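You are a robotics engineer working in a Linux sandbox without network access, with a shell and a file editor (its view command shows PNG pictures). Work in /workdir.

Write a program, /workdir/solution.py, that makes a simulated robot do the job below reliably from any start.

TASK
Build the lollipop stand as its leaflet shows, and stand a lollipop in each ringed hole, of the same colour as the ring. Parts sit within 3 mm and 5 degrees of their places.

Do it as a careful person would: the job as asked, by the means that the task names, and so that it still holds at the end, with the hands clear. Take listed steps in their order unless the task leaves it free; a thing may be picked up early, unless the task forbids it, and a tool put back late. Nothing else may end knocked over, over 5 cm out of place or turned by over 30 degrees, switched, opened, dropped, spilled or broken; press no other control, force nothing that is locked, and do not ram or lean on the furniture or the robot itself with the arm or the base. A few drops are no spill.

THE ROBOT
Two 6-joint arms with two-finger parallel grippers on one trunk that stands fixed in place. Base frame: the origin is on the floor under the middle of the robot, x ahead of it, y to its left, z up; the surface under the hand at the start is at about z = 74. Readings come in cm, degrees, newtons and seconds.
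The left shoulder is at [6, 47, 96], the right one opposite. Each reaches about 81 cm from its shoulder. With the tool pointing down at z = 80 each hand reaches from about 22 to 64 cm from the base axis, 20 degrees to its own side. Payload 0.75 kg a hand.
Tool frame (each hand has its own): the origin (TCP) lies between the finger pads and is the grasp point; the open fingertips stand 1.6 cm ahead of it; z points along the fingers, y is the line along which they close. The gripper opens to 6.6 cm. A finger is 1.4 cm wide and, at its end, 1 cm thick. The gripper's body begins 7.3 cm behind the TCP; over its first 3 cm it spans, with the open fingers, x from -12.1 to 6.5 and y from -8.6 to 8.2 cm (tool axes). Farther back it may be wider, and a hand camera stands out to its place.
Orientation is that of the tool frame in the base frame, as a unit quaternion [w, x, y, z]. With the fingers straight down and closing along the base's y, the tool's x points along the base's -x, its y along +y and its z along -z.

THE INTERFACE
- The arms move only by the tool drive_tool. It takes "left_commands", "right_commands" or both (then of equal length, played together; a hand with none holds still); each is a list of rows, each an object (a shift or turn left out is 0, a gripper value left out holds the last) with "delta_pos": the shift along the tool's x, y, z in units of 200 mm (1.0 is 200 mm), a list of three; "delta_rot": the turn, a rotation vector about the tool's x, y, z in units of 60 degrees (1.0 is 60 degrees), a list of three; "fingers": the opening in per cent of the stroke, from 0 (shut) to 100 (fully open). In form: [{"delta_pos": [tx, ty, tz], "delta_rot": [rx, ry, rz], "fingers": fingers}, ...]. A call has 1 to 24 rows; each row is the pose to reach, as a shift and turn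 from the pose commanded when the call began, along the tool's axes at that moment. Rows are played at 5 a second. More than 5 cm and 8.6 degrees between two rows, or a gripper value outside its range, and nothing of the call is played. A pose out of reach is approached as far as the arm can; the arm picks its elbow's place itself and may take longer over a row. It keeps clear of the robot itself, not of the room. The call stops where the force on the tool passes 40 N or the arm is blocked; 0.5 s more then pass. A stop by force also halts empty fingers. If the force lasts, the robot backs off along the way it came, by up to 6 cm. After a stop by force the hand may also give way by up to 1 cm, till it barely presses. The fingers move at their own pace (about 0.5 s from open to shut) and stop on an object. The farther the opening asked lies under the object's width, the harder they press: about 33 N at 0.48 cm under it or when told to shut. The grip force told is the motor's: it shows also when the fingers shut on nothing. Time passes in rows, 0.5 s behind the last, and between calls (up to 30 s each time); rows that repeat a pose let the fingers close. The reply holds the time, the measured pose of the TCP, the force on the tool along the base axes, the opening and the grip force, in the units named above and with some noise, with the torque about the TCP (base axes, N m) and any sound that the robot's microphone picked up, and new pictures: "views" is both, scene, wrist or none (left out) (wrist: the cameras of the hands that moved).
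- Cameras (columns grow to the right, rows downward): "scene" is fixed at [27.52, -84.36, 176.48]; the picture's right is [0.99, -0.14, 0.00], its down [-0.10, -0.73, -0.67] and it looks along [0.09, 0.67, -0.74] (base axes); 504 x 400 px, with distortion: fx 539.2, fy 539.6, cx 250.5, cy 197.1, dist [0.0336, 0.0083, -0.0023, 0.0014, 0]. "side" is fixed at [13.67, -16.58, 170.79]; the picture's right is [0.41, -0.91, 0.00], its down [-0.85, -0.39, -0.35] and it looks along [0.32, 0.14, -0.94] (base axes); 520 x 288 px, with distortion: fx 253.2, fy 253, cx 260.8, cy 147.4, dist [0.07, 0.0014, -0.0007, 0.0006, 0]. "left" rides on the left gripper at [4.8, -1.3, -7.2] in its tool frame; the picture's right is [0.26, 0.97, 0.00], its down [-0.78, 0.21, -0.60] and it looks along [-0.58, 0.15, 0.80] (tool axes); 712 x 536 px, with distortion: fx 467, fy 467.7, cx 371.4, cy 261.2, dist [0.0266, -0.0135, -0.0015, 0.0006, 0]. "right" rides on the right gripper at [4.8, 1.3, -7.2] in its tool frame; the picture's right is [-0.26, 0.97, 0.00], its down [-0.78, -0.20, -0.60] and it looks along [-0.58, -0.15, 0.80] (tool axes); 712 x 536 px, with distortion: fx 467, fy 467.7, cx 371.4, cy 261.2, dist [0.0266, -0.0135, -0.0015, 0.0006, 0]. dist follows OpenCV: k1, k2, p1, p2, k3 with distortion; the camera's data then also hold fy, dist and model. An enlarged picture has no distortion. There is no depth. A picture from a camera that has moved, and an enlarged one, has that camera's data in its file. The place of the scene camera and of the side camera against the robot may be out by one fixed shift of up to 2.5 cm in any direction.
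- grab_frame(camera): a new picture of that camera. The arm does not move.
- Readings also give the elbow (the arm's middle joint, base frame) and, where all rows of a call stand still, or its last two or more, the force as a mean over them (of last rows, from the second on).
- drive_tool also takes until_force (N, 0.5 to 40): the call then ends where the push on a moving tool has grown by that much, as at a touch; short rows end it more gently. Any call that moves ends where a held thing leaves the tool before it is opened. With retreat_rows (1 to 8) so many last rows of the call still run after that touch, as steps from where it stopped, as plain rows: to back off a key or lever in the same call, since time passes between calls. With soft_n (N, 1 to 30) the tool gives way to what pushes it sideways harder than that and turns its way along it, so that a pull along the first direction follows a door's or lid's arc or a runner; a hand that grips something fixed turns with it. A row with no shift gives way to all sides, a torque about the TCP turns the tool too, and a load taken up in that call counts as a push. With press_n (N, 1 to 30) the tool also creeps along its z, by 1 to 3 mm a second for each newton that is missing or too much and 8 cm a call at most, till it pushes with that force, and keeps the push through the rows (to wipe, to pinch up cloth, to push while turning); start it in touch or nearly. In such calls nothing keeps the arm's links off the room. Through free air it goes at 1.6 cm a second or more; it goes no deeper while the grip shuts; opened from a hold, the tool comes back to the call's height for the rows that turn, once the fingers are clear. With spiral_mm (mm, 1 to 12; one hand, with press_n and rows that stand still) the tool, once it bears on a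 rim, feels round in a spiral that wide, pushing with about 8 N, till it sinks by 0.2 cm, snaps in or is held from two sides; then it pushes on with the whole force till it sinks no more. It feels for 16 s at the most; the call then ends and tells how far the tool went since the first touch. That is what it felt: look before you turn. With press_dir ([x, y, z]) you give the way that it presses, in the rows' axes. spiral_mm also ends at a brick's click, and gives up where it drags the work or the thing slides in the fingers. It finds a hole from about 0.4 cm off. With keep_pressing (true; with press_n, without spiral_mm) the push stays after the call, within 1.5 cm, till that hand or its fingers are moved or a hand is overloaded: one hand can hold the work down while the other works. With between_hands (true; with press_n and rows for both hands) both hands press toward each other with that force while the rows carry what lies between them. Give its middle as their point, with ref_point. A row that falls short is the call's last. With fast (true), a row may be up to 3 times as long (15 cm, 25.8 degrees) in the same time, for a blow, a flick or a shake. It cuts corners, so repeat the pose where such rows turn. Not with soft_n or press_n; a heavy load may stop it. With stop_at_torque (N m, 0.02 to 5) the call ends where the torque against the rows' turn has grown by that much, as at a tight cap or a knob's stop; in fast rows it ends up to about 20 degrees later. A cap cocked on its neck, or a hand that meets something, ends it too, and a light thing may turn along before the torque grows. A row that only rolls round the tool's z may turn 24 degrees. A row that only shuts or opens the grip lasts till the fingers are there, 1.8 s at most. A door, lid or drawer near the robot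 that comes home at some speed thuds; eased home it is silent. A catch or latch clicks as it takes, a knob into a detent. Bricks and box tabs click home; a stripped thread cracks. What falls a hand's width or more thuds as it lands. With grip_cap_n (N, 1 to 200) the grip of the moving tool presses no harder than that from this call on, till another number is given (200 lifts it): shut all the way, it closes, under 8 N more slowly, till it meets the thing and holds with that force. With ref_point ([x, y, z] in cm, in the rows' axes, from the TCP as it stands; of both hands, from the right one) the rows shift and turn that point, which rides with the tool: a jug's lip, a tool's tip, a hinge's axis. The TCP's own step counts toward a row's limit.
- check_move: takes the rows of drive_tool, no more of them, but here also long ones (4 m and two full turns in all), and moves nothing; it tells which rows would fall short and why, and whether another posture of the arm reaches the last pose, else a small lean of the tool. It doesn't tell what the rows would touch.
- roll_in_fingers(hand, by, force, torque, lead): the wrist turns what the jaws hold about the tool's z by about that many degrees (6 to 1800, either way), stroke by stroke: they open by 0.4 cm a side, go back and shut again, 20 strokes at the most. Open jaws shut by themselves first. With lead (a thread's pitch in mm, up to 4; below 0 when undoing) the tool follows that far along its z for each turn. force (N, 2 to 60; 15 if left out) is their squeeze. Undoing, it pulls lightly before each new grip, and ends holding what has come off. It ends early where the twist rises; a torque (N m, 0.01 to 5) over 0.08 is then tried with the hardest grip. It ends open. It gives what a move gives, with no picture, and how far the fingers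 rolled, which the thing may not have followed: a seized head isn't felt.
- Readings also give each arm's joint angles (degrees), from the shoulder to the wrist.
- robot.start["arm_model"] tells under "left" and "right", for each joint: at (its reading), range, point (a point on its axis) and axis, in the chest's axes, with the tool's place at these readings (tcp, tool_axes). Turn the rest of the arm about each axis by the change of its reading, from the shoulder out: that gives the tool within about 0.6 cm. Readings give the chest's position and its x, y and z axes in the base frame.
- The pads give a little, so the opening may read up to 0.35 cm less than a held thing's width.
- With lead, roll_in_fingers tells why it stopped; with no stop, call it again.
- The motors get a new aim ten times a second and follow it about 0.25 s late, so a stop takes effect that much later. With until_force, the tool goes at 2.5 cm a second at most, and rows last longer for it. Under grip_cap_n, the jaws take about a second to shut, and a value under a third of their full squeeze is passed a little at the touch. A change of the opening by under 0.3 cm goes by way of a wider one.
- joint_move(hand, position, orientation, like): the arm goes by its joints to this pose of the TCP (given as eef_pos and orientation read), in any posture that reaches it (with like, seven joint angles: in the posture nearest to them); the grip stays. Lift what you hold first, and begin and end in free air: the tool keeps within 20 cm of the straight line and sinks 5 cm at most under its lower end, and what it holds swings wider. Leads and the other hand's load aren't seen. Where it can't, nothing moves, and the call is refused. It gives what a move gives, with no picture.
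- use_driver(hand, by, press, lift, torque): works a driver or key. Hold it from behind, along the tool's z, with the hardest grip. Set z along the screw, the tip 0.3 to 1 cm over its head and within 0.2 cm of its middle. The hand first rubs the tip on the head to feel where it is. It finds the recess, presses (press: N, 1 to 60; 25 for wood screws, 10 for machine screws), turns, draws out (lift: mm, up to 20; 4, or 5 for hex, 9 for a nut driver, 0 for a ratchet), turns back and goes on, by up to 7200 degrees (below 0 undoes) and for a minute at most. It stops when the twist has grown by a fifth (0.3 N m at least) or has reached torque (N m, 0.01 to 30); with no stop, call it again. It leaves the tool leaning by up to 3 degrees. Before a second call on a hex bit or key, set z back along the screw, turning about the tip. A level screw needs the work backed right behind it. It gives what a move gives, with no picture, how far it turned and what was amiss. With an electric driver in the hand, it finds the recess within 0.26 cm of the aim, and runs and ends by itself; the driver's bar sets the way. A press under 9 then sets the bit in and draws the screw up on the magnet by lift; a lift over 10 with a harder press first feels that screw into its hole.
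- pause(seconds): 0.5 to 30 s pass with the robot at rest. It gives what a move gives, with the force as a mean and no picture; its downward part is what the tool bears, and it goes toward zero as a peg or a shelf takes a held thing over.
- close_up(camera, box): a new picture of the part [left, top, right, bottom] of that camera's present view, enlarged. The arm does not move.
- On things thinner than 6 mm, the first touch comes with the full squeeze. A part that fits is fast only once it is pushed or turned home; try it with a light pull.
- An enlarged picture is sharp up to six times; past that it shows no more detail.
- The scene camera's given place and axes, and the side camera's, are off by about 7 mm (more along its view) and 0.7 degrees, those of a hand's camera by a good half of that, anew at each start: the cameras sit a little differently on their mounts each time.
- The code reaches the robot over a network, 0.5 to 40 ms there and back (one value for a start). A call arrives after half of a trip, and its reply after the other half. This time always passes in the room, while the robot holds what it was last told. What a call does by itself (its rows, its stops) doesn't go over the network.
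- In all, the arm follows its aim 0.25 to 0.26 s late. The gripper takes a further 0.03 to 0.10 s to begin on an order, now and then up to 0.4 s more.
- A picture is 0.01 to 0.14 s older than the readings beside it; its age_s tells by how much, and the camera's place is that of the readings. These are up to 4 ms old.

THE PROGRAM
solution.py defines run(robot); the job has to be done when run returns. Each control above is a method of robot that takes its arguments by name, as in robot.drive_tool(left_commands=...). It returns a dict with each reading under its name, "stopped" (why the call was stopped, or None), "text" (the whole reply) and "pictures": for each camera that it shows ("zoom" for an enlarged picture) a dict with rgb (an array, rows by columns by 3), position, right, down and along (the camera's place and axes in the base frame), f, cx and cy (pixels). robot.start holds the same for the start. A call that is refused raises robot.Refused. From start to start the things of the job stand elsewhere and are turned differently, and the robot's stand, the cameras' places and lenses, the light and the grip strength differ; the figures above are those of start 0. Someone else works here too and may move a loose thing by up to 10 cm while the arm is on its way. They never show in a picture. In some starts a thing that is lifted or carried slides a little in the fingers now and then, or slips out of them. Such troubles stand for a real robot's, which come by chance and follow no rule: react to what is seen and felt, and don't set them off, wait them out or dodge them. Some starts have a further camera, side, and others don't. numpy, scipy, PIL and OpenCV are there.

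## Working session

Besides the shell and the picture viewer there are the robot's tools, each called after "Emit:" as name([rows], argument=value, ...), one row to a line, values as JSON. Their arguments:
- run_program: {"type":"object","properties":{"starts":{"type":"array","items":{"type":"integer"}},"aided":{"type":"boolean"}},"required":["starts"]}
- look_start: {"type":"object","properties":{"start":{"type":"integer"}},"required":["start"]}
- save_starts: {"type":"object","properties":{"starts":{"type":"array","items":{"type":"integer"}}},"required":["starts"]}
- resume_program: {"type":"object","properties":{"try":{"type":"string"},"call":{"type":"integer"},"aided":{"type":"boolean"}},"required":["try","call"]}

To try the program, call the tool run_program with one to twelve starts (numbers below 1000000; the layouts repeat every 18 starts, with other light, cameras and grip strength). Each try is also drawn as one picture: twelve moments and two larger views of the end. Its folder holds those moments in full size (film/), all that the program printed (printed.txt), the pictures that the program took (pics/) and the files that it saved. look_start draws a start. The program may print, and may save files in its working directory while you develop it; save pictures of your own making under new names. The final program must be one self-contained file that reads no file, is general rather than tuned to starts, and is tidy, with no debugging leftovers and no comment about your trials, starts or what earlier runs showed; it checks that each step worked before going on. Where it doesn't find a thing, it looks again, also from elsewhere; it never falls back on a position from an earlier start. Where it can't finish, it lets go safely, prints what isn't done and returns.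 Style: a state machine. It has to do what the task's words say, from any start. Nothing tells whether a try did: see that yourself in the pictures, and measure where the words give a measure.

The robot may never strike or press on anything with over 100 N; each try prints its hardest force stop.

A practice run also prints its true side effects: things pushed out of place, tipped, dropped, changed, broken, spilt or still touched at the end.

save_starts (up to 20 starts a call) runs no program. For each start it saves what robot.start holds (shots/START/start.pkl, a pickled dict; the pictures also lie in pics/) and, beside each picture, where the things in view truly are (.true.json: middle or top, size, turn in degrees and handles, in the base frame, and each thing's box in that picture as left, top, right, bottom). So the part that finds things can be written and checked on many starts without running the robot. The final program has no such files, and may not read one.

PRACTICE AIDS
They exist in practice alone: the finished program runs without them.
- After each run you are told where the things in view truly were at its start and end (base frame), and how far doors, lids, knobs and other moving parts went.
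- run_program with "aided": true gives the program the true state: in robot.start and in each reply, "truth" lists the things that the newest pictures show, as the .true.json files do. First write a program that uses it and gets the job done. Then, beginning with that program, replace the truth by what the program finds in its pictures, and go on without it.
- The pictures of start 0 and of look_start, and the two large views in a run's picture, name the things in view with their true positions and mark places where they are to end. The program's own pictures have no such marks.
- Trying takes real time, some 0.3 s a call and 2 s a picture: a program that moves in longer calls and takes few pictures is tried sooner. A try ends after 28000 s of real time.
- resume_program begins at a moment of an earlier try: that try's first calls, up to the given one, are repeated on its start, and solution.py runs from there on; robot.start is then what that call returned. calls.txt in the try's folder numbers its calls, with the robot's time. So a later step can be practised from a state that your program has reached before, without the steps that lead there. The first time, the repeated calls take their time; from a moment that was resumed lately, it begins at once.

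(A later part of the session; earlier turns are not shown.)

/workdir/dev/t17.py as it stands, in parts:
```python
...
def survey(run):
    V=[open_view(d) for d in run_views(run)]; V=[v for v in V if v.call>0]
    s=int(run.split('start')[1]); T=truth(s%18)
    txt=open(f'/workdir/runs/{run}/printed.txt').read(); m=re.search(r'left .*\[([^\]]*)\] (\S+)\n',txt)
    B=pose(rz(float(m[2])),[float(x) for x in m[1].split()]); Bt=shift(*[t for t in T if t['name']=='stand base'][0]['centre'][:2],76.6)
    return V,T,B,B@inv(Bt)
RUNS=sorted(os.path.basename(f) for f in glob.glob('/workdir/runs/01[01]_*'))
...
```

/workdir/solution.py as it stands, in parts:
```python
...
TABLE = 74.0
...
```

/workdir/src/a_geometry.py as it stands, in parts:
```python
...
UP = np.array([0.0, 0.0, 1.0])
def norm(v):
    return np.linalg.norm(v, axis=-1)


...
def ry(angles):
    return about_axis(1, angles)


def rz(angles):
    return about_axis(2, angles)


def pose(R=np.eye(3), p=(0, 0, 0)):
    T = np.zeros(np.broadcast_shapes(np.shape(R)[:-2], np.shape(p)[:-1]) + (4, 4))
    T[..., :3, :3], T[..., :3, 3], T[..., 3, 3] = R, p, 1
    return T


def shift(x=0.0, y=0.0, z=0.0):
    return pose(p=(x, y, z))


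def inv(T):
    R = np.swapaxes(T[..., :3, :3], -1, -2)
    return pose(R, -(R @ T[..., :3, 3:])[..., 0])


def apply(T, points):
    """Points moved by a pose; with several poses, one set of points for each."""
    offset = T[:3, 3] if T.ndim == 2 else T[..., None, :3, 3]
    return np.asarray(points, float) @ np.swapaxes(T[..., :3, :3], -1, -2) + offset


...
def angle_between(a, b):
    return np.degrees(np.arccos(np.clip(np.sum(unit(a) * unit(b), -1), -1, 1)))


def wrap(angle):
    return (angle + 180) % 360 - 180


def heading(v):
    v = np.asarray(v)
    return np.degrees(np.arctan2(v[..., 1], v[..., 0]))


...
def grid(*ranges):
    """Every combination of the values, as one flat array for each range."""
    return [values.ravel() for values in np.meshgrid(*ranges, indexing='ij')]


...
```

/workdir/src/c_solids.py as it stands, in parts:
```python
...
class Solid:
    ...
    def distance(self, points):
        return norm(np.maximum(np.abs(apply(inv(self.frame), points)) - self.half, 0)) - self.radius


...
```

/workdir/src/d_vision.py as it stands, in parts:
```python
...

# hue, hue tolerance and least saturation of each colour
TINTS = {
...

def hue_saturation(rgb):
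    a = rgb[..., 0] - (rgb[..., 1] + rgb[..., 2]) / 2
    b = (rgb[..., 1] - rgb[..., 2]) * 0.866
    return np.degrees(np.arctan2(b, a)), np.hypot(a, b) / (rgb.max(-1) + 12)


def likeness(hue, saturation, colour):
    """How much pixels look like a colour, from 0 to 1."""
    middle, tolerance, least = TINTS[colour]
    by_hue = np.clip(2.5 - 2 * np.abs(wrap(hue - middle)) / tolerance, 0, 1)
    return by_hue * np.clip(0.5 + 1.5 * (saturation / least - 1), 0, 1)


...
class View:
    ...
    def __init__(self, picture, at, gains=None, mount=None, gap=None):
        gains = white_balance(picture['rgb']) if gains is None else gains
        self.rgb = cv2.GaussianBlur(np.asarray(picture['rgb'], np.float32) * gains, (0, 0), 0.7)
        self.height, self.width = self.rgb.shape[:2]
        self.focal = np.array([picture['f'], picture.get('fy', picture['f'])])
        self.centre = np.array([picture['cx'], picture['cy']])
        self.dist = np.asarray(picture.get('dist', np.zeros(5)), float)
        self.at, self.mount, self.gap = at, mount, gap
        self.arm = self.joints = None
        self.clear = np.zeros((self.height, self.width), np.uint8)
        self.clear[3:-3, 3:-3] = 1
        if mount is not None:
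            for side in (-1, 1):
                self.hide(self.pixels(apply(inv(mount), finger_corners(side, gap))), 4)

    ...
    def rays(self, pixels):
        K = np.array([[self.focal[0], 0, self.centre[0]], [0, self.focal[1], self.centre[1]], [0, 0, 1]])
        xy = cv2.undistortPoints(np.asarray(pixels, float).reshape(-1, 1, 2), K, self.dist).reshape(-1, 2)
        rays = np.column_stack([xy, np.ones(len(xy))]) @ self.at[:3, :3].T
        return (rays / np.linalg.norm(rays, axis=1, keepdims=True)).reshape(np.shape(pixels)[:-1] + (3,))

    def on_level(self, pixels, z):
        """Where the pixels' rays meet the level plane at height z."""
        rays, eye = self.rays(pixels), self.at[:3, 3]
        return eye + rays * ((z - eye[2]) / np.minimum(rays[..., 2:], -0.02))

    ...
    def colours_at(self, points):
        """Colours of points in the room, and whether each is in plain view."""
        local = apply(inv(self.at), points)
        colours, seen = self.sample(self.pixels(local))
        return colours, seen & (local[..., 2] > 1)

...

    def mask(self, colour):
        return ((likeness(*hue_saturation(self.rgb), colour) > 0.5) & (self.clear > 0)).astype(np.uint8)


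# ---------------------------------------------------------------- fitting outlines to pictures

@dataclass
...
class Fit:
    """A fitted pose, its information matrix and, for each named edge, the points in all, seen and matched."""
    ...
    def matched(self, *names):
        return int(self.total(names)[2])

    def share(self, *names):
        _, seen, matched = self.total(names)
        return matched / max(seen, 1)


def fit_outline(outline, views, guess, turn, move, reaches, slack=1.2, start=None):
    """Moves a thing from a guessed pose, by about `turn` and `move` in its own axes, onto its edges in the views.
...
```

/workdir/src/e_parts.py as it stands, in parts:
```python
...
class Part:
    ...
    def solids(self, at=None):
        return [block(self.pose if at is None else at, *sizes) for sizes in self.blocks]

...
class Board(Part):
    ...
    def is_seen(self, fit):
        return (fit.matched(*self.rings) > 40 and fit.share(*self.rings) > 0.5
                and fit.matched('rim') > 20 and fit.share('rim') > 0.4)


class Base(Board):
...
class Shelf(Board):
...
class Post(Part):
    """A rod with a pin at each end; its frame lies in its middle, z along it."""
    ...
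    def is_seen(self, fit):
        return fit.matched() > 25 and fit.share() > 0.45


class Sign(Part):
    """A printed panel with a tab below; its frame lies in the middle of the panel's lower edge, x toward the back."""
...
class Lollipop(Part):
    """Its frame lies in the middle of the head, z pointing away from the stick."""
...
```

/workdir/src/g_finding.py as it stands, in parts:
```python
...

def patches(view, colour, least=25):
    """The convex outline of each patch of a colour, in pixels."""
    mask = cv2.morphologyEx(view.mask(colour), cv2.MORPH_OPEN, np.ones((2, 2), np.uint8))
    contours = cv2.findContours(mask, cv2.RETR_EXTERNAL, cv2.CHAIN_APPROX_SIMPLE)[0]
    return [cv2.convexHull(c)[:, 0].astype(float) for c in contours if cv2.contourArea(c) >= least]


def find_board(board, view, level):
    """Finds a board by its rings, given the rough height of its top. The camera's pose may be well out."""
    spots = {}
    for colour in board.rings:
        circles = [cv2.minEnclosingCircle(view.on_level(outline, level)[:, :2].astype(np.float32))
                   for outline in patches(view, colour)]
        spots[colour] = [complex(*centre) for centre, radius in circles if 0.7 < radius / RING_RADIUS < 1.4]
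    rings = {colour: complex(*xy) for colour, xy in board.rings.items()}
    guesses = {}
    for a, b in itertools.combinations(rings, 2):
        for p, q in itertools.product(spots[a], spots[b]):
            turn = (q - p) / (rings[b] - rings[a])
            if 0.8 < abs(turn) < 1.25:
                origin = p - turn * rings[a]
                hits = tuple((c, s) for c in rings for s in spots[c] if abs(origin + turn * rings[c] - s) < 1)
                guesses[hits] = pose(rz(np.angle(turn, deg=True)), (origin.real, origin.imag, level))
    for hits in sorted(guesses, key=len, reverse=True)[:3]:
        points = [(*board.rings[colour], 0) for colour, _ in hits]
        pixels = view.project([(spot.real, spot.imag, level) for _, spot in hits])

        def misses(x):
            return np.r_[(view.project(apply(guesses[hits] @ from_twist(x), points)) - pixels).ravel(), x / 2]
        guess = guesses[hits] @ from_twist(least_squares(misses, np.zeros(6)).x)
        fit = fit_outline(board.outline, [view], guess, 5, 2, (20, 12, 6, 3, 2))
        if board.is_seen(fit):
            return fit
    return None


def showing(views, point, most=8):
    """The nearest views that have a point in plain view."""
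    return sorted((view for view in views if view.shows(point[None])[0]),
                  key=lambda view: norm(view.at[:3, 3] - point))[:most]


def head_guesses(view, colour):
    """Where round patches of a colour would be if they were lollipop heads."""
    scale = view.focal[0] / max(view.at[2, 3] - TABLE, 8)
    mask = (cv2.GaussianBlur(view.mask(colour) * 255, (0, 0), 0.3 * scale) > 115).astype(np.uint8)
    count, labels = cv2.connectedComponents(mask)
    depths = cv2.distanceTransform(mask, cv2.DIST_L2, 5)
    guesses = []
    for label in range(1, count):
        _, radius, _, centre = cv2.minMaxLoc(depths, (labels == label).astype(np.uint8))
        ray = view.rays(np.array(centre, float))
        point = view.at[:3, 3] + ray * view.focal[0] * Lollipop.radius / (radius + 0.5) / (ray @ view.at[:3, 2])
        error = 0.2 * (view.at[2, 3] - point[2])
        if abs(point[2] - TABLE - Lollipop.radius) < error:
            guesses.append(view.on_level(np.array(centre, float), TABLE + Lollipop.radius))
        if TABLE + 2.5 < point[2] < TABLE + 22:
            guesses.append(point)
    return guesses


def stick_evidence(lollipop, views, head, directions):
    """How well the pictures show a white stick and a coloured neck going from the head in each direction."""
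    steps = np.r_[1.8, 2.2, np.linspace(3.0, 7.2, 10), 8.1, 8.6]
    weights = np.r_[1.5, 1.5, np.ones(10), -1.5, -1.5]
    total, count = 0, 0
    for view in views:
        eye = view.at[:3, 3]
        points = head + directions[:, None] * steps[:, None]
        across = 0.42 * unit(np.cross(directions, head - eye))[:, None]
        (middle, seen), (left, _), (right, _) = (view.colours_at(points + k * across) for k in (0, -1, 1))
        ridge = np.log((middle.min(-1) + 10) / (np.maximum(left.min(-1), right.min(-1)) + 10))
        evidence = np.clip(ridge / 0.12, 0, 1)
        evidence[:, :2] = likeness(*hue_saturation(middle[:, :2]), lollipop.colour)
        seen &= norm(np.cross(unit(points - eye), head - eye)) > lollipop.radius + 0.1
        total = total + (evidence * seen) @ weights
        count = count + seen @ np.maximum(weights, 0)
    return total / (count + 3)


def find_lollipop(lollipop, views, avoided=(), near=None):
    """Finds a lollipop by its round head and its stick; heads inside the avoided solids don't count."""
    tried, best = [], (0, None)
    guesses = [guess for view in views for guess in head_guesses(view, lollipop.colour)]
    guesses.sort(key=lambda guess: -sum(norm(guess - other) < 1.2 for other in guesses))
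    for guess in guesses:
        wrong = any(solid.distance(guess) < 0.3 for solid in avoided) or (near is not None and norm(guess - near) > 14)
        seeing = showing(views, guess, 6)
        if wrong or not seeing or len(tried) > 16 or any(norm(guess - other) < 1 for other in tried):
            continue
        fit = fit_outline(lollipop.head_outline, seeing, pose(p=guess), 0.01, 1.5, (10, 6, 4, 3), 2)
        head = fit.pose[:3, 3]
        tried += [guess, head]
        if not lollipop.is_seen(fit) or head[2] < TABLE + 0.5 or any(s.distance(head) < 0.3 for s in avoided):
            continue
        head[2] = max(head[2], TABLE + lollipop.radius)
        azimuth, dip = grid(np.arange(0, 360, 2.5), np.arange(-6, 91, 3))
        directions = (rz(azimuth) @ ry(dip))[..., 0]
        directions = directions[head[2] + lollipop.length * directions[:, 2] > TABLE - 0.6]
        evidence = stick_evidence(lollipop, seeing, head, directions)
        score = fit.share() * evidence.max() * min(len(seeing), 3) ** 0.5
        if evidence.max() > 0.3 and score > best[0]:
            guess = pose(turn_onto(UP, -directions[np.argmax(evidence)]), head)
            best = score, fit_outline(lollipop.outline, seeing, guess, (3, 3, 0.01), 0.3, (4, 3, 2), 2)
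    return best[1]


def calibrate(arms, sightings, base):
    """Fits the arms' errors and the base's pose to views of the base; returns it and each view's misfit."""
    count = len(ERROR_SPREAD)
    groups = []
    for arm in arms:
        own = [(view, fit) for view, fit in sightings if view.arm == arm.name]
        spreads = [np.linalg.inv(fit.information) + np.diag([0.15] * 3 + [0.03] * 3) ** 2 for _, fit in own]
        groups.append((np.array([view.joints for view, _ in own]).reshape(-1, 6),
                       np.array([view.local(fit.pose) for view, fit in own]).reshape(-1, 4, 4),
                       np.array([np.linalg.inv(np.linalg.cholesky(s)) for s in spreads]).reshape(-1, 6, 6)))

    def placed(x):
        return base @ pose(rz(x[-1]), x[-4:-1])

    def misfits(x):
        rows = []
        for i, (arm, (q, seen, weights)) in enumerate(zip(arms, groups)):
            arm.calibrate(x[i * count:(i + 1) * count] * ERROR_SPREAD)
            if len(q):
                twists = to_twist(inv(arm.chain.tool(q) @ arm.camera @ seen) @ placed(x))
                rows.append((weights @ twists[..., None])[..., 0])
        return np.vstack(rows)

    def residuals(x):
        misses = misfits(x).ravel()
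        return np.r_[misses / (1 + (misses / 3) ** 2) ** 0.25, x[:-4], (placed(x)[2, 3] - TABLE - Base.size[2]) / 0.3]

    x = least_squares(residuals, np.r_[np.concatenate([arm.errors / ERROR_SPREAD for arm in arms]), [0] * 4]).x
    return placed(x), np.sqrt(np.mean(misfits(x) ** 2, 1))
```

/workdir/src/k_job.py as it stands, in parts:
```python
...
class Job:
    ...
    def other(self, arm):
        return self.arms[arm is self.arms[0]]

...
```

```bash
cd /workdir; python3 - <<'EOF'
s=open('src/d_vision.py').read()
a=s.index("# hue, hue tolerance"); b=s.index("def hue_saturation")
s=s[:a]+'''# hue, hue tolerance, and least and most saturation of each colour
TINTS = {
    'red': (-2, 15, 0.36, 2), 'orange': (25, 13, 0.44, 2), 'yellow': (49, 14, 0.36, 2),
    'green': (120, 40, 0.18, 2), 'blue': (210, 24, 0.28, 2), 'purple': (263, 26, 0.24, 2),
    'pink': (-28, 18, 0.16, 2), 'brown': (18, 14, 0.22, 0.48), 'wood': (28, 16, 0.22, 0.62),
    'print': (22, 32, 0.40, 2),
}


'''+s[b:]
s=s.replace('''    middle, tolerance, least = TINTS[colour]
    by_hue = np.clip(2.5 - 2 * np.abs(wrap(hue - middle)) / tolerance, 0, 1)
    return by_hue * np.clip(0.5 + 1.5 * (saturation / least - 1), 0, 1)
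''','''    middle, tolerance, least, most = TINTS[colour]
    by_hue = np.clip(2.5 - 2 * np.abs(wrap(hue - middle)) / tolerance, 0, 1)
    return by_hue * np.clip(0.5 + np.minimum(1.5 * (saturation / least - 1), 8 * (most - saturation)), 0, 1)
''')
s=s.replace('''    def mask(self, colour):
        return ((likeness(*hue_saturation(self.rgb), colour) > 0.5) & (self.clear > 0)).astype(np.uint8)
''','''    def mask(self, colour):
        """The pixels of a colour, in a picture of half the size."""
        if self.tint is None:
            self.tint = hue_saturation(self.rgb[::2, ::2])
        return ((likeness(*self.tint, colour) > 0.5) & (self.clear[::2, ::2] > 0)).astype(np.uint8)
''').replace("self.arm = self.joints = None","self.arm = self.joints = self.tint = None")
open('src/d_vision.py','w').write(s)

s=open('src/g_finding.py').read()
a=s.index("def patches"); b=s.index("def find_board")
s=s[:a]+'''def patches(view, colour, bridge=1):
    """The convex outline, in pixels, of each patch of a colour; gaps of `bridge` pixels are closed."""
    mask = cv2.morphologyEx(view.mask(colour), cv2.MORPH_CLOSE, np.ones((int(bridge / 2) | 1,) * 2, np.uint8))
    contours = cv2.findContours(mask, cv2.RETR_EXTERNAL, cv2.CHAIN_APPROX_SIMPLE)[0]
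    return [2.0 * cv2.convexHull(c)[:, 0] for c in contours if cv2.contourArea(c) >= 12]


'''+s[b:]
a=s.index("def head_guesses"); b=s.index("def stick_evidence")
s=s[:a]+'''def head_guesses(view, colour):
    """Where patches of a colour would be if they were lollipop heads."""
    guesses = []
    for outline in patches(view, colour, 0.7 * view.focal[0] / max(view.at[2, 3] - TABLE, 8)):
        corner = outline.min(0) - 2
        filled = np.zeros(np.int32(outline.max(0) - corner + 3)[::-1], np.uint8)
        cv2.fillConvexPoly(filled, np.int32(outline - corner), 1)
        _, radius, _, centre = cv2.minMaxLoc(cv2.distanceTransform(filled, cv2.DIST_L2, 5))
        ray = view.rays(corner + centre)
        point = view.at[:3, 3] + ray * view.focal[0] * Lollipop.radius / (radius + 0.5) / (ray @ view.at[:3, 2])
        if abs(point[2] - TABLE - Lollipop.radius) < 0.25 * (view.at[2, 3] - point[2]):
            guesses.append(view.on_level(corner + centre, TABLE + Lollipop.radius))
        if TABLE + 2.5 < point[2] < TABLE + 22:
            guesses.append(point)
    return guesses


'''+s[b:]
a=s.index("def find_lollipop"); b=s.index("def calibrate")
s=s[:a]+'''def resting_stick(lollipop, views, head):
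    """The likeliest direction of the stick of a lollipop at rest, and the evidence for it."""
    azimuth, dip = grid(np.arange(0, 360, 2.5), np.arange(-6, 91, 3))
    directions = (rz(azimuth) @ ry(dip))[..., 0]
    tips = head[2] + lollipop.length * directions[:, 2] - TABLE
    directions, dip, tips = directions[tips > -0.6], dip[tips > -0.6], tips[tips > -0.6]
    evidence = stick_evidence(lollipop, views, head, directions) + 0.15 * (tips < 0.5) + 0.35 * (dip == 90)
    return directions[np.argmax(evidence)], evidence.max()


def find_lollipop(lollipop, views, is_allowed):
    """Finds a lollipop at rest by its round head and its stick."""
    guesses = [guess for view in views for guess in head_guesses(view, lollipop.colour) if is_allowed(guess)]
    guesses.sort(key=lambda guess: -sum(norm(guess - other) < 1.2 for other in guesses))
    tried, best = [], (0, None)
    for guess in guesses:
        seeing = showing(views, guess, 6)
        if not seeing or len(tried) > 12 or any(norm(guess - other) < 1 for other in tried):
            continue
        fit = fit_outline(lollipop.head_outline, seeing, pose(p=guess), 0.01, 1.5, (10, 6, 4, 3), 2)
        tried += [guess, fit.pose[:3, 3]]
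        eye, head = seeing[0].at[:3, 3], fit.pose[:3, 3]
        sink = head[2] - TABLE - lollipop.radius
        if not lollipop.is_seen(fit) or not is_allowed(head) or sink < -0.04 * norm(eye - head):
            continue
        lying = sink < 0.02 * norm(eye - head)
        if lying:
            head = head - (eye - head) * sink / (eye - head)[2]
        direction, evidence = resting_stick(lollipop, seeing, head)
        score = fit.share() * evidence * min(len(seeing), 3) ** 0.5
        if evidence > 0.33 and score > best[0]:
            guess = pose(rz(heading(direction)) @ ry(-angle_between(direction, -UP)), head)
            spreads = ((3, 1, 0.01), (0.05, 0.3, 0.3)) if lying else ((2, 2, 0.01), 0.3)
            best = score, fit_outline(lollipop.outline, seeing, guess, *spreads, (4, 3, 2), 2)
    return best[1]


class TableMap:
    """A grid of half-centimetre cells over the part of the table around the base."""

    def __init__(self, base, xs=(-18, 28), ys=(-52, 56)):
        self.frame = base @ shift(xs[0], ys[0], TABLE - base[2, 3])
        x, y = np.meshgrid(np.arange(0, xs[1] - xs[0], 0.5), np.arange(0, ys[1] - ys[0], 0.5))
        self.points = apply(self.frame, np.stack([x, y, 0 * x], -1))

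    def place(self, cell, angle, height=0.0):
        return self.frame @ pose(rz(angle), (cell[0] / 2, cell[1] / 2, height))

    def share_of(self, colour, views, heights):
        """For each cell, how far the views agree that the colour fills these heights above it."""
        total, count = 0, 0
        for view, height in itertools.product(views, heights):
            colours, seen = view.colours_at(self.points + height * UP)
            total, count = total + seen * likeness(*hue_saturation(colours), colour), count + seen
        return (total / (count + 0.5 * len(heights))).astype(np.float32)

    def picture(self, views, height):
        """The median colour of each cell; NaN where no view shows it."""
        layers = []
        for view in views:
            colours, seen = view.colours_at(self.points + height * UP)
            seen &= angle_between(view.at[:3, 3] - self.points, UP) < 52
            layers.append(np.where(seen[..., None], colours, np.nan))
        layers = np.sort(layers, 0)
        middle = np.sum(np.isfinite(layers), 0) // 2
        return np.take_along_axis(layers, middle[None], 0)[0]

    def strokes(self, shares, length, width, count):
        """The best places (cell, angle) of a stroke of this size that stands out from its surroundings."""
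        half = math.ceil(length) + 6
        x, y = np.meshgrid(*[np.arange(-half, half + 1) / 2] * 2)
        angles = np.arange(0, 180, 5 if length > width else 180)
        responses = []
        for angle in np.radians(angles):
            along, across = x * math.cos(angle) + y * math.sin(angle), y * math.cos(angle) - x * math.sin(angle)
            outside = np.hypot(np.maximum(np.abs(along) - (length - width) / 2, 0), across) - width / 2
            inner, outer = outside < 0, (outside > 0.8) & (outside < 2.3)
            responses.append(cv2.filter2D(shares, -1, inner / inner.sum() - outer / outer.sum()))
        best, turns, found = np.max(responses, 0), np.argmax(responses, 0), []
        for _ in range(count):
            _, value, _, cell = cv2.minMaxLoc(best)
            if value > 0.15:
                found.append((cell, angles[turns[cell[::-1]]]))
            cv2.circle(best, cell, 6, 0, -1)
        return found

    def regions(self, mask, least):
        """The smallest rectangle (frame, half sizes) around each large region of a mask."""
        mask = cv2.morphologyEx(mask.astype(np.uint8), cv2.MORPH_CLOSE, np.ones((3, 3), np.uint8))
        mask = cv2.morphologyEx(mask, cv2.MORPH_OPEN, cv2.getStructuringElement(cv2.MORPH_ELLIPSE, (9, 9)))
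        contours = cv2.findContours(mask, cv2.RETR_EXTERNAL, cv2.CHAIN_APPROX_SIMPLE)[0]
        boxes = [cv2.minAreaRect(c) for c in contours if cv2.contourArea(c) > 4 * least]
        return [(self.place(cell, angle), np.array(size) / 4 + 0.25) for cell, size, angle in boxes]


def find_posts(post, views, table, is_allowed):
    """Fits of the posts that stand in their holder or lie on the table, the best first."""
    standing = table.strokes(table.share_of('wood', views, (4, 6, 8)), 2, 2, 5)
    lying = table.strokes(table.share_of('wood', views, (1,)), 8, 2, 3)
    guesses = [table.place(cell, 0, 2 + post.half) for cell, _ in standing]
    guesses += [table.place(cell, angle, post.radius) @ pose(ry(90)) for cell, angle in lying]
    fits = []
    for guess in guesses:
        seeing = showing(views, guess[:3, 3], 6)
        if seeing and is_allowed(guess[:3, 3]):
            turn = (1, 1, 0.01) if guess[2, 2] > 0.9 else (8, 1, 0.01)
            fit = fit_outline(post.outline, seeing, guess, turn, 0.7, (10, 6, 4, 3), 2)
            if post.is_seen(fit) and all(norm(fit.pose[:3, 3] - other.pose[:3, 3]) > 2 for other in fits):
                fits.append(fit)
    return sorted(fits, key=lambda fit: -fit.share())


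def find_sign(sign, views, table):
    """Finds the sign standing upright, with its printed face told from its plain back."""
    fits = []
    for cell, angle in table.strokes(table.share_of('print', views, (3.5, 5, 6.5, 11.8)), 2 * sign.half_width, 1.2, 3):
        guess = table.place(cell, angle - 90, 2.3)
        seeing = showing(views, apply(guess, (0, 0, 7)), 8)
        if seeing:
            fits.append(fit_outline(sign.outline, seeing, guess, (0.5, 2, 5), (0.7, 1, 0.3), (12, 8, 5, 3), 2))
    return max((fit for fit in fits if sign.is_seen(fit)), key=Fit.matched, default=None)


'''+s[b:]
open('src/g_finding.py','w').write(s)
EOF
cd dev; cat > t19.py <<'EOF'
from t17 import *
ims=[]
for run in (sys.argv[1:] or RUNS):
    V,T,B,W=survey(run); base=Base('b'); base.pose=B; shelf=Shelf('s'); t0=time.time()
    F=[F for v in V for F in [find_board(shelf,v,75.8)] if F]; shelf.pose=max(F,key=lambda f:f.matched()).pose
    tr={t['name']:apply(W,t['centre']) for t in T}
    print(run,len(V),'shelf',len(F),apply(shelf.pose,(0,0,-.9))-tr['stand shelf'],'%.1fs'%(time.time()-t0))
    S=base.solids()+shelf.solids()
    ok=lambda p:all(s.distance(p)>.3 for s in S) and np.all(np.abs(apply(inv(B),p)[:2]-(4,4))<(28,44))
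    t0=time.time()
    for c in list(base.rings)+list(shelf.rings)+['brown']:
        L=Lollipop(c); F=find_lollipop(L,V,ok)
        if not F: print('   ',c,'NOT FOUND'); continue
        e=apply(F.pose,(0,0,-3.1))-tr.get(L.name,np.nan)
        if not norm(e)<.35 or F.share('head')<.6: print('   ',c,e,'z %.2f tilt %.0f'%(F.pose[2,3],angle_between(F.pose[:3,2],UP)),'head %.2f stick %.2f'%(F.share('head'),F.share('stick')))
    t1=time.time(); M=TableMap(B); P=[apply(W,t['centre']) for t in T if t['name']=='stand post']
    print('    posts',[(min((F.pose[:3,3]-p for p in P),key=norm),round(float(F.share()),2)) for F in find_posts(Post('p'),V,M,ok)],'%.1f %.1f'%(t1-t0,time.time()-t1))
    t1=time.time(); F=find_sign(Sign('s'),V,M); ts=[t for t in T if t['name']=='lollipop sign'][0]
    print('    sign',F and (apply(F.pose,(0,0,4.45))-tr['lollipop sign'],round(float(heading(F.pose[:3,0])-90-ts['yaw']-heading(W[:3,0])),1),F.pose[:3,2]*57,{str(k):v[1:].astype(int).tolist() for k,v in F.counts.items()}),'%.1f'%(time.time()-t1))
    pickle.dump((M.picture(V,1.0),B),open(f'map_{run}.pkl','wb'))
EOF
python3 t19.py | sed 's/array//g'
```

```text
010_start0 26 shelf 5 [ 0.07 -0.1  -0.  ] 1.3s
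    blue [-0.3   1.87  0.08] z 75.43 tilt 82 head 0.76 stick 0.63
    brown NOT FOUND
    posts [(([0.02, 0.03, 0.01]), 0.77), (([-0.02,  0.05,  0.02]), 0.73)] 6.0 2.5
    sign (([-0.02, -0.02, -0.05]), -0.5, ([ 1.56,  0.08, 56.98]), {'top': [142, 85], 'tab': [128, 35], 'foot': [108, 59], 'side': [235, 204]}) 1.4
010_start10 26 shelf 13 [0.02 0.01 0.1 ] 1.5s
    orange NOT FOUND
    posts [(([-0.01,  0.06,  0.02]), 0.82), (([-0.01,  0.02,  0.12]), 0.62)] 7.7 2.0
    sign (([ 0.02,  0.08, -0.2 ]), 0.3, ([ 2.58,  0.17, 56.94]), {'top': [57, 54], 'tab': [112, 49], 'foot': [86, 86], 'side': [132, 107]}) 1.8
011_start1 29 shelf 17 [ 0.02 -0.05  0.03] 2.3s
    brown [ 0.05  0.09 -0.21] z 81.76 tilt 2 head 0.59 stick 0.54
    posts [(([-0.15, -0.07, -0.06]), 0.82), (([-0.08, -0.1 , -0.07]), 0.71), (([  1.38, -10.09,  -0.84]), 0.48)] 7.8 2.0
    sign (([-0.12,  0.02,  0.01]), -0.3, ([ 2.13,  0.59, 56.96]), {'top': [87, 86], 'tab': [112, 38], 'foot': [83, 83], 'side': [148, 129]}) 2.0
011_start13 29 shelf 16 [-0.1  -0.07 -0.05] 2.2s
    orange NOT FOUND
    brown NOT FOUND
    posts [(([-0.03, -0.09, -0.1 ]), 0.87), (([-0.05, -0.09, -0.03]), 0.79)] 7.1 2.1
    sign (([-0.03, -0.1 ,  0.01]), -0.3, ([ 1.81,  1.  , 56.96]), {'top': [133, 131], 'tab': [130, 18], 'foot': [97, 96], 'side': [234, 175]}) 1.9
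011_start17 27 shelf 10 [ 0.    0.02 -0.02] 1.8s
    red NOT FOUND
    posts [(([-0.02,  0.04, -0.03]), 0.94), (([0.  , 0.02, 0.06]), 0.9)] 8.4 2.1
    sign (([-0.  , -0.02,  0.09]), -0.0, ([ 1.85,  0.07, 56.97]), {'top': [146, 142], 'tab': [179, 86], 'foot': [144, 143], 'side': [301, 256]}) 1.7
011_start2 28 shelf 17 [ 0.01 -0.05 -0.01] 2.3s
    brown NOT FOUND
    posts [(([ 0.06, -0.08,  0.17]), 0.92), (([ 0.01, -0.02,  0.08]), 0.83)] 7.6 2.0
    sign (([ 0.03, -0.05,  0.03]), -0.5, ([ 2.15, -0.16, 56.96]), {'top': [103, 102], 'tab': [84, 34], 'foot': [68, 68], 'side': [147, 127]}) 1.7
011_start3 26 shelf 13 [ 0.05 -0.04  0.01] 1.6s
    red NOT FOUND
    brown [ -8.12 -37.23  -4.  ] z 75.33 tilt 81 head 0.83 stick 0.99
    posts [(([ 0.01, -0.09, -0.08]), 0.86), (([-0.05, -0.09,  0.03]), 0.85), (([  5.18, -13.52,  -1.15]), 0.53), (([ -8.41, -12.84,  -0.5 ]), 0.49)] 7.7 2.4
    sign (([ 0.06, -0.02, -0.09]), 0.5, ([ 2.06, -0.32, 56.96]), {'top': [62, 61], 'tab': [84, 31], 'foot': [63, 63], 'side': [134, 134]}) 1.6
011_start4 28 shelf 15 [-0.04  0.01 -0.08] 1.8s
    pink NOT FOUND
    brown [16.24 -6.11 -4.16] z 75.43 tilt 78 head 0.77 stick 0.70
    posts [(([-0.01, -0.01,  0.02]), 0.94), (([-0.02, -0.01,  0.02]), 0.89), (([  1.22, -14.09,  -0.36]), 0.52)] 7.9 2.4
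    sign None 1.5
011_start6 29 shelf 19 [-0.05 -0.12  0.02] 2.5s
    pink [ 0.34  0.15 -0.08] z 75.39 tilt 88 head 0.79 stick 0.97
    brown NOT FOUND
    posts [(([0.01, 0.03, 0.03]), 0.79), (([-0.03,  0.  ,  0.01]), 0.71), (([-0.27, -9.36, -1.01]), 0.5)] 7.6 2.1
    sign (([ 0.03, -0.04,  0.1 ]), -0.5, ([ 1.93,  0.84, 56.96]), {'top': [83, 81], 'tab': [84, 9], 'foot': [72, 71], 'side': [133, 106]}) 1.9
011_start7 27 shelf 10 [0.01 0.01 0.  ] 1.5s
    brown NOT FOUND
    posts [(([ 0.  , -0.05, -0.07]), 0.94), (([-0.03, -0.05, -0.06]), 0.92)] 7.1 1.8
    sign (([ 0.02, -0.  ,  0.05]), 0.2, ([ 1.97, -0.06, 56.97]), {'top': [142, 142], 'tab': [130, 52], 'foot': [105, 105], 'side': [213, 213]}) 1.7
```

```bash
cd /workdir && wc -l src/* dev/*.py dev/*.sh && cat src/a_geometry.py src/b_chain.py src/c_solids.py
```

```text
   129 src/a_geometry.py
    48 src/b_chain.py
    43 src/c_solids.py
   241 src/d_vision.py
   157 src/e_parts.py
   211 src/f_arm.py
   234 src/g_finding.py
   116 src/k_job.py
    26 dev/cam.py
    61 dev/common.py
    39 dev/devlib.py
    55 dev/e1.py
    26 dev/e2.py
    26 dev/e3.py
    36 dev/e4.py
    57 dev/e5.py
    57 dev/e6.py
    39 dev/hook.py
    84 dev/kin.py
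    15 dev/mont.py
     8 dev/t1.py
    23 dev/t10.py
    13 dev/t11.py
    33 dev/t12.py
    30 dev/t13.py
    29 dev/t14.py
     7 dev/t15.py
    18 dev/t16.py
    21 dev/t17.py
    13 dev/t18.py
    20 dev/t19.py
     8 dev/t2.py
    72 dev/t3.py
    42 dev/t4.py
    13 dev/t5.py
    45 dev/t6.py
    20 dev/t7.py
    26 dev/t8.py
    29 dev/t9.py
     5 dev/build.sh
  2175 total
"""Builds the lollipop stand and stands a lollipop in each ringed hole.

Lengths are in cm, angles in degrees, and a pose is a 4 x 4 matrix.
"""
import itertools
import math
from dataclasses import dataclass, field

import cv2
import numpy as np
from scipy.optimize import least_squares
from scipy.spatial.transform import Rotation


# ---------------------------------------------------------------- geometry

UP = np.array([0.0, 0.0, 1.0])


def norm(v):
    return np.linalg.norm(v, axis=-1)


def unit(v):
    v = np.asarray(v, float)
    return v / np.maximum(norm(v), 1e-12)[..., None]


def rot(vector):
    """Rotation matrix of a rotation vector."""
    return cv2.Rodrigues(np.radians(np.asarray(vector, float)))[0]


def rotvec(R):
    return np.degrees(Rotation.from_matrix(R).as_rotvec())


def about_axis(axis, angles):
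    """Rotations about a coordinate axis, for one angle or an array of them."""
    angles = np.radians(angles)
    i, j = (axis + 1) % 3, (axis + 2) % 3
    R = np.zeros(np.shape(angles) + (3, 3))
    R[..., axis, axis] = 1
    R[..., i, i] = R[..., j, j] = np.cos(angles)
    R[..., j, i] = np.sin(angles)
    R[..., i, j] = -R[..., j, i]
    return R


def rx(angles):
    return about_axis(0, angles)


def ry(angles):
    return about_axis(1, angles)


def rz(angles):
    return about_axis(2, angles)


def pose(R=np.eye(3), p=(0, 0, 0)):
    T = np.zeros(np.broadcast_shapes(np.shape(R)[:-2], np.shape(p)[:-1]) + (4, 4))
    T[..., :3, :3], T[..., :3, 3], T[..., 3, 3] = R, p, 1
    return T


def shift(x=0.0, y=0.0, z=0.0):
    return pose(p=(x, y, z))


def inv(T):
    R = np.swapaxes(T[..., :3, :3], -1, -2)
    return pose(R, -(R @ T[..., :3, 3:])[..., 0])


def apply(T, points):
    """Points moved by a pose; with several poses, one set of points for each."""
    offset = T[:3, 3] if T.ndim == 2 else T[..., None, :3, 3]
    return np.asarray(points, float) @ np.swapaxes(T[..., :3, :3], -1, -2) + offset


def from_twist(x):
    return pose(rot(x[:3]), x[3:6])


def to_twist(T):
    return np.concatenate([rotvec(T[..., :3, :3]), T[..., :3, 3]], -1)


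def angle_between(a, b):
    return np.degrees(np.arccos(np.clip(np.sum(unit(a) * unit(b), -1), -1, 1)))


def wrap(angle):
    return (angle + 180) % 360 - 180


def heading(v):
    v = np.asarray(v)
    return np.degrees(np.arctan2(v[..., 1], v[..., 0]))


def turn_onto(a, b):
    """The smallest rotation that takes direction a to direction b."""
    axis = np.cross(a, b)
    if norm(axis) < 1e-9:
        axis = np.cross(a, np.eye(3)[np.argmin(np.abs(a))])
    return rot(unit(axis) * angle_between(a, b))


def levelled(T):
    """The same pose with its z axis set upright."""
    return pose(turn_onto(T[:3, 2], UP) @ T[:3, :3], T[:3, 3])


def blend(A, B, t):
    R = A[:3, :3] @ rot(t * rotvec(A[:3, :3].T @ B[:3, :3]))
    return pose(R, A[:3, 3] + t * (B[:3, 3] - A[:3, 3]))


def grid(*ranges):
    """Every combination of the values, as one flat array for each range."""
    return [values.ravel() for values in np.meshgrid(*ranges, indexing='ij')]


def tool_axes(azimuth, lean, roll=0.0):
    """Fingers leaning from straight down toward the azimuth; roll 0 has the camera underneath."""
    return rz(azimuth) @ ry(180 - np.asarray(lean)) @ rz(roll)


# ---------------------------------------------------------------- kinematics

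DRIVEN = [0, 1, 3, 4, 5, 6]


class Chain:
    """An arm's kinematics. Its joints are waist, shoulder, elbow, forearm roll, wrist and tool roll.

    `errors` holds the joints' zero errors and the twist by which the arm's mounting is out.
    """

    def __init__(self, model, chest, errors=np.zeros(12)):
        point = np.array(model['point'])[DRIVEN] + chest
        self.low, self.high = np.array(model['range'])[DRIVEN].T
        self.offsets = errors[:6]
        self.mount = pose(p=point[1]) @ from_twist(errors[6:12])
        self.shoulder = self.mount[:3, 3]
        self.upper = norm(point[2] - point[1])
        self.fore = norm(point[4] - point[2])
        self.hand = norm(np.array(model['tcp']) + chest - point[4])
        self.bend = angle_between(point[2] - point[1], UP) - model['at'][1]

    def links(self, q):
        """Elbow, wrist and tool pose for one set of joint angles or an array of them."""
        q = np.moveaxis(q + self.offsets, -1, 0)
        waist = self.mount[:3, :3] @ rz(q[0])
        elbow = self.shoulder + self.upper * (waist @ ry(q[1] + self.bend))[..., 2]
        R = waist @ ry(q[1] + q[2])
        wrist = elbow + self.fore * R[..., 2]
        R = R @ rz(q[3]) @ ry(q[4]) @ rz(q[5])
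        return elbow, wrist, pose(R, wrist + self.hand * R[..., 2])

    def tool(self, q):
        return self.links(q)[2]

    def joints(self, T):
        """Joint angles for tool poses, elbow up and wrist bent forward; NaN where out of reach."""
        T = inv(self.mount) @ T
        w = T[..., :3, 3] - self.hand * T[..., :3, 2]
        c = (norm(w) ** 2 - self.upper ** 2 - self.fore ** 2) / (2 * self.upper * self.fore)
        bend = np.arccos(np.where(np.abs(c) < 1, c, np.nan))
        rise = np.arctan2(self.fore * np.sin(bend), self.upper + self.fore * c)
        waist, upper, bend = heading(w), angle_between(w, UP) - np.degrees(rise), np.degrees(bend)
        M = ry(-upper - bend) @ rz(-waist) @ T[..., :3, :3]
        return np.stack([waist, upper - self.bend, bend + self.bend, heading(M[..., 2]),
                         angle_between(M[..., 2], UP), heading(M[..., 2, :] * [-1, 1, 1])], -1) - self.offsets


# ---------------------------------------------------------------- keeping clear

@dataclass
class Solid:
    """A box with rounded edges: all points within `radius` of the box of these half sizes."""
    frame: np.ndarray
    half: tuple
    radius: float = 0.0

    def distance(self, points):
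        return norm(np.maximum(np.abs(apply(inv(self.frame), points)) - self.half, 0)) - self.radius


def block(frame, xs, ys, zs, radius=0.0):
    low, high = np.array([xs, ys, zs], float).T
    return Solid(frame @ pose(p=(low + high) / 2), (high - low) / 2, radius)


def ball(centre, radius):
    return Solid(pose(p=centre), (0, 0, 0), radius)


def clearance(centres, radii, solids):
    """The least gap between sets of spheres (..., n, 3) and the solids."""
    points = centres.reshape(-1, 3)
    gaps = np.full(len(points), 50.0)
    for solid in solids:
        gaps = np.minimum(gaps, solid.distance(points))
    return np.min(gaps.reshape(centres.shape[:-1]) - radii, -1)


def hand_spheres(gap):
    """Spheres (x, y, z, radius) that fill a gripper in its tool frame."""
    finger = ((1.1, 0.25, 0.5), (0.3, 0.6, 0.55), (-0.7, 0.8, 0.7), (-1.9, 1.05, 0.9), (-3.3, 1.35, 1.15),
              (-5.0, 1.75, 1.35), (-6.6, 1.75, 1.35))
    pairs = list(itertools.product((-1, 1), repeat=2))
    spheres = [(sx * x, sy * (gap / 2 + r), z, r) for z, x, r in finger for sx, sy in pairs]
    spheres += [(sx * 1.5, sy * y, -8.8, 2.2) for y in (1.2, 3.6, 5.4, 7.0) for sx, sy in pairs]
    spheres += [(x, y, z, 2.4) for x, z in ((-10.3, -10.6), (-8.0, -11.5), (-5.5, -12.0)) for y in (-1.3, 1.3)]
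    spheres += [(5.2, -1.4, -7.8, 2.2), (5.2, 1.4, -7.8, 2.2), (-1.2, 0, -13, 4.6), (0, 0, -17, 4), (0, 0, -21, 4)]
    return np.array(spheres)
```

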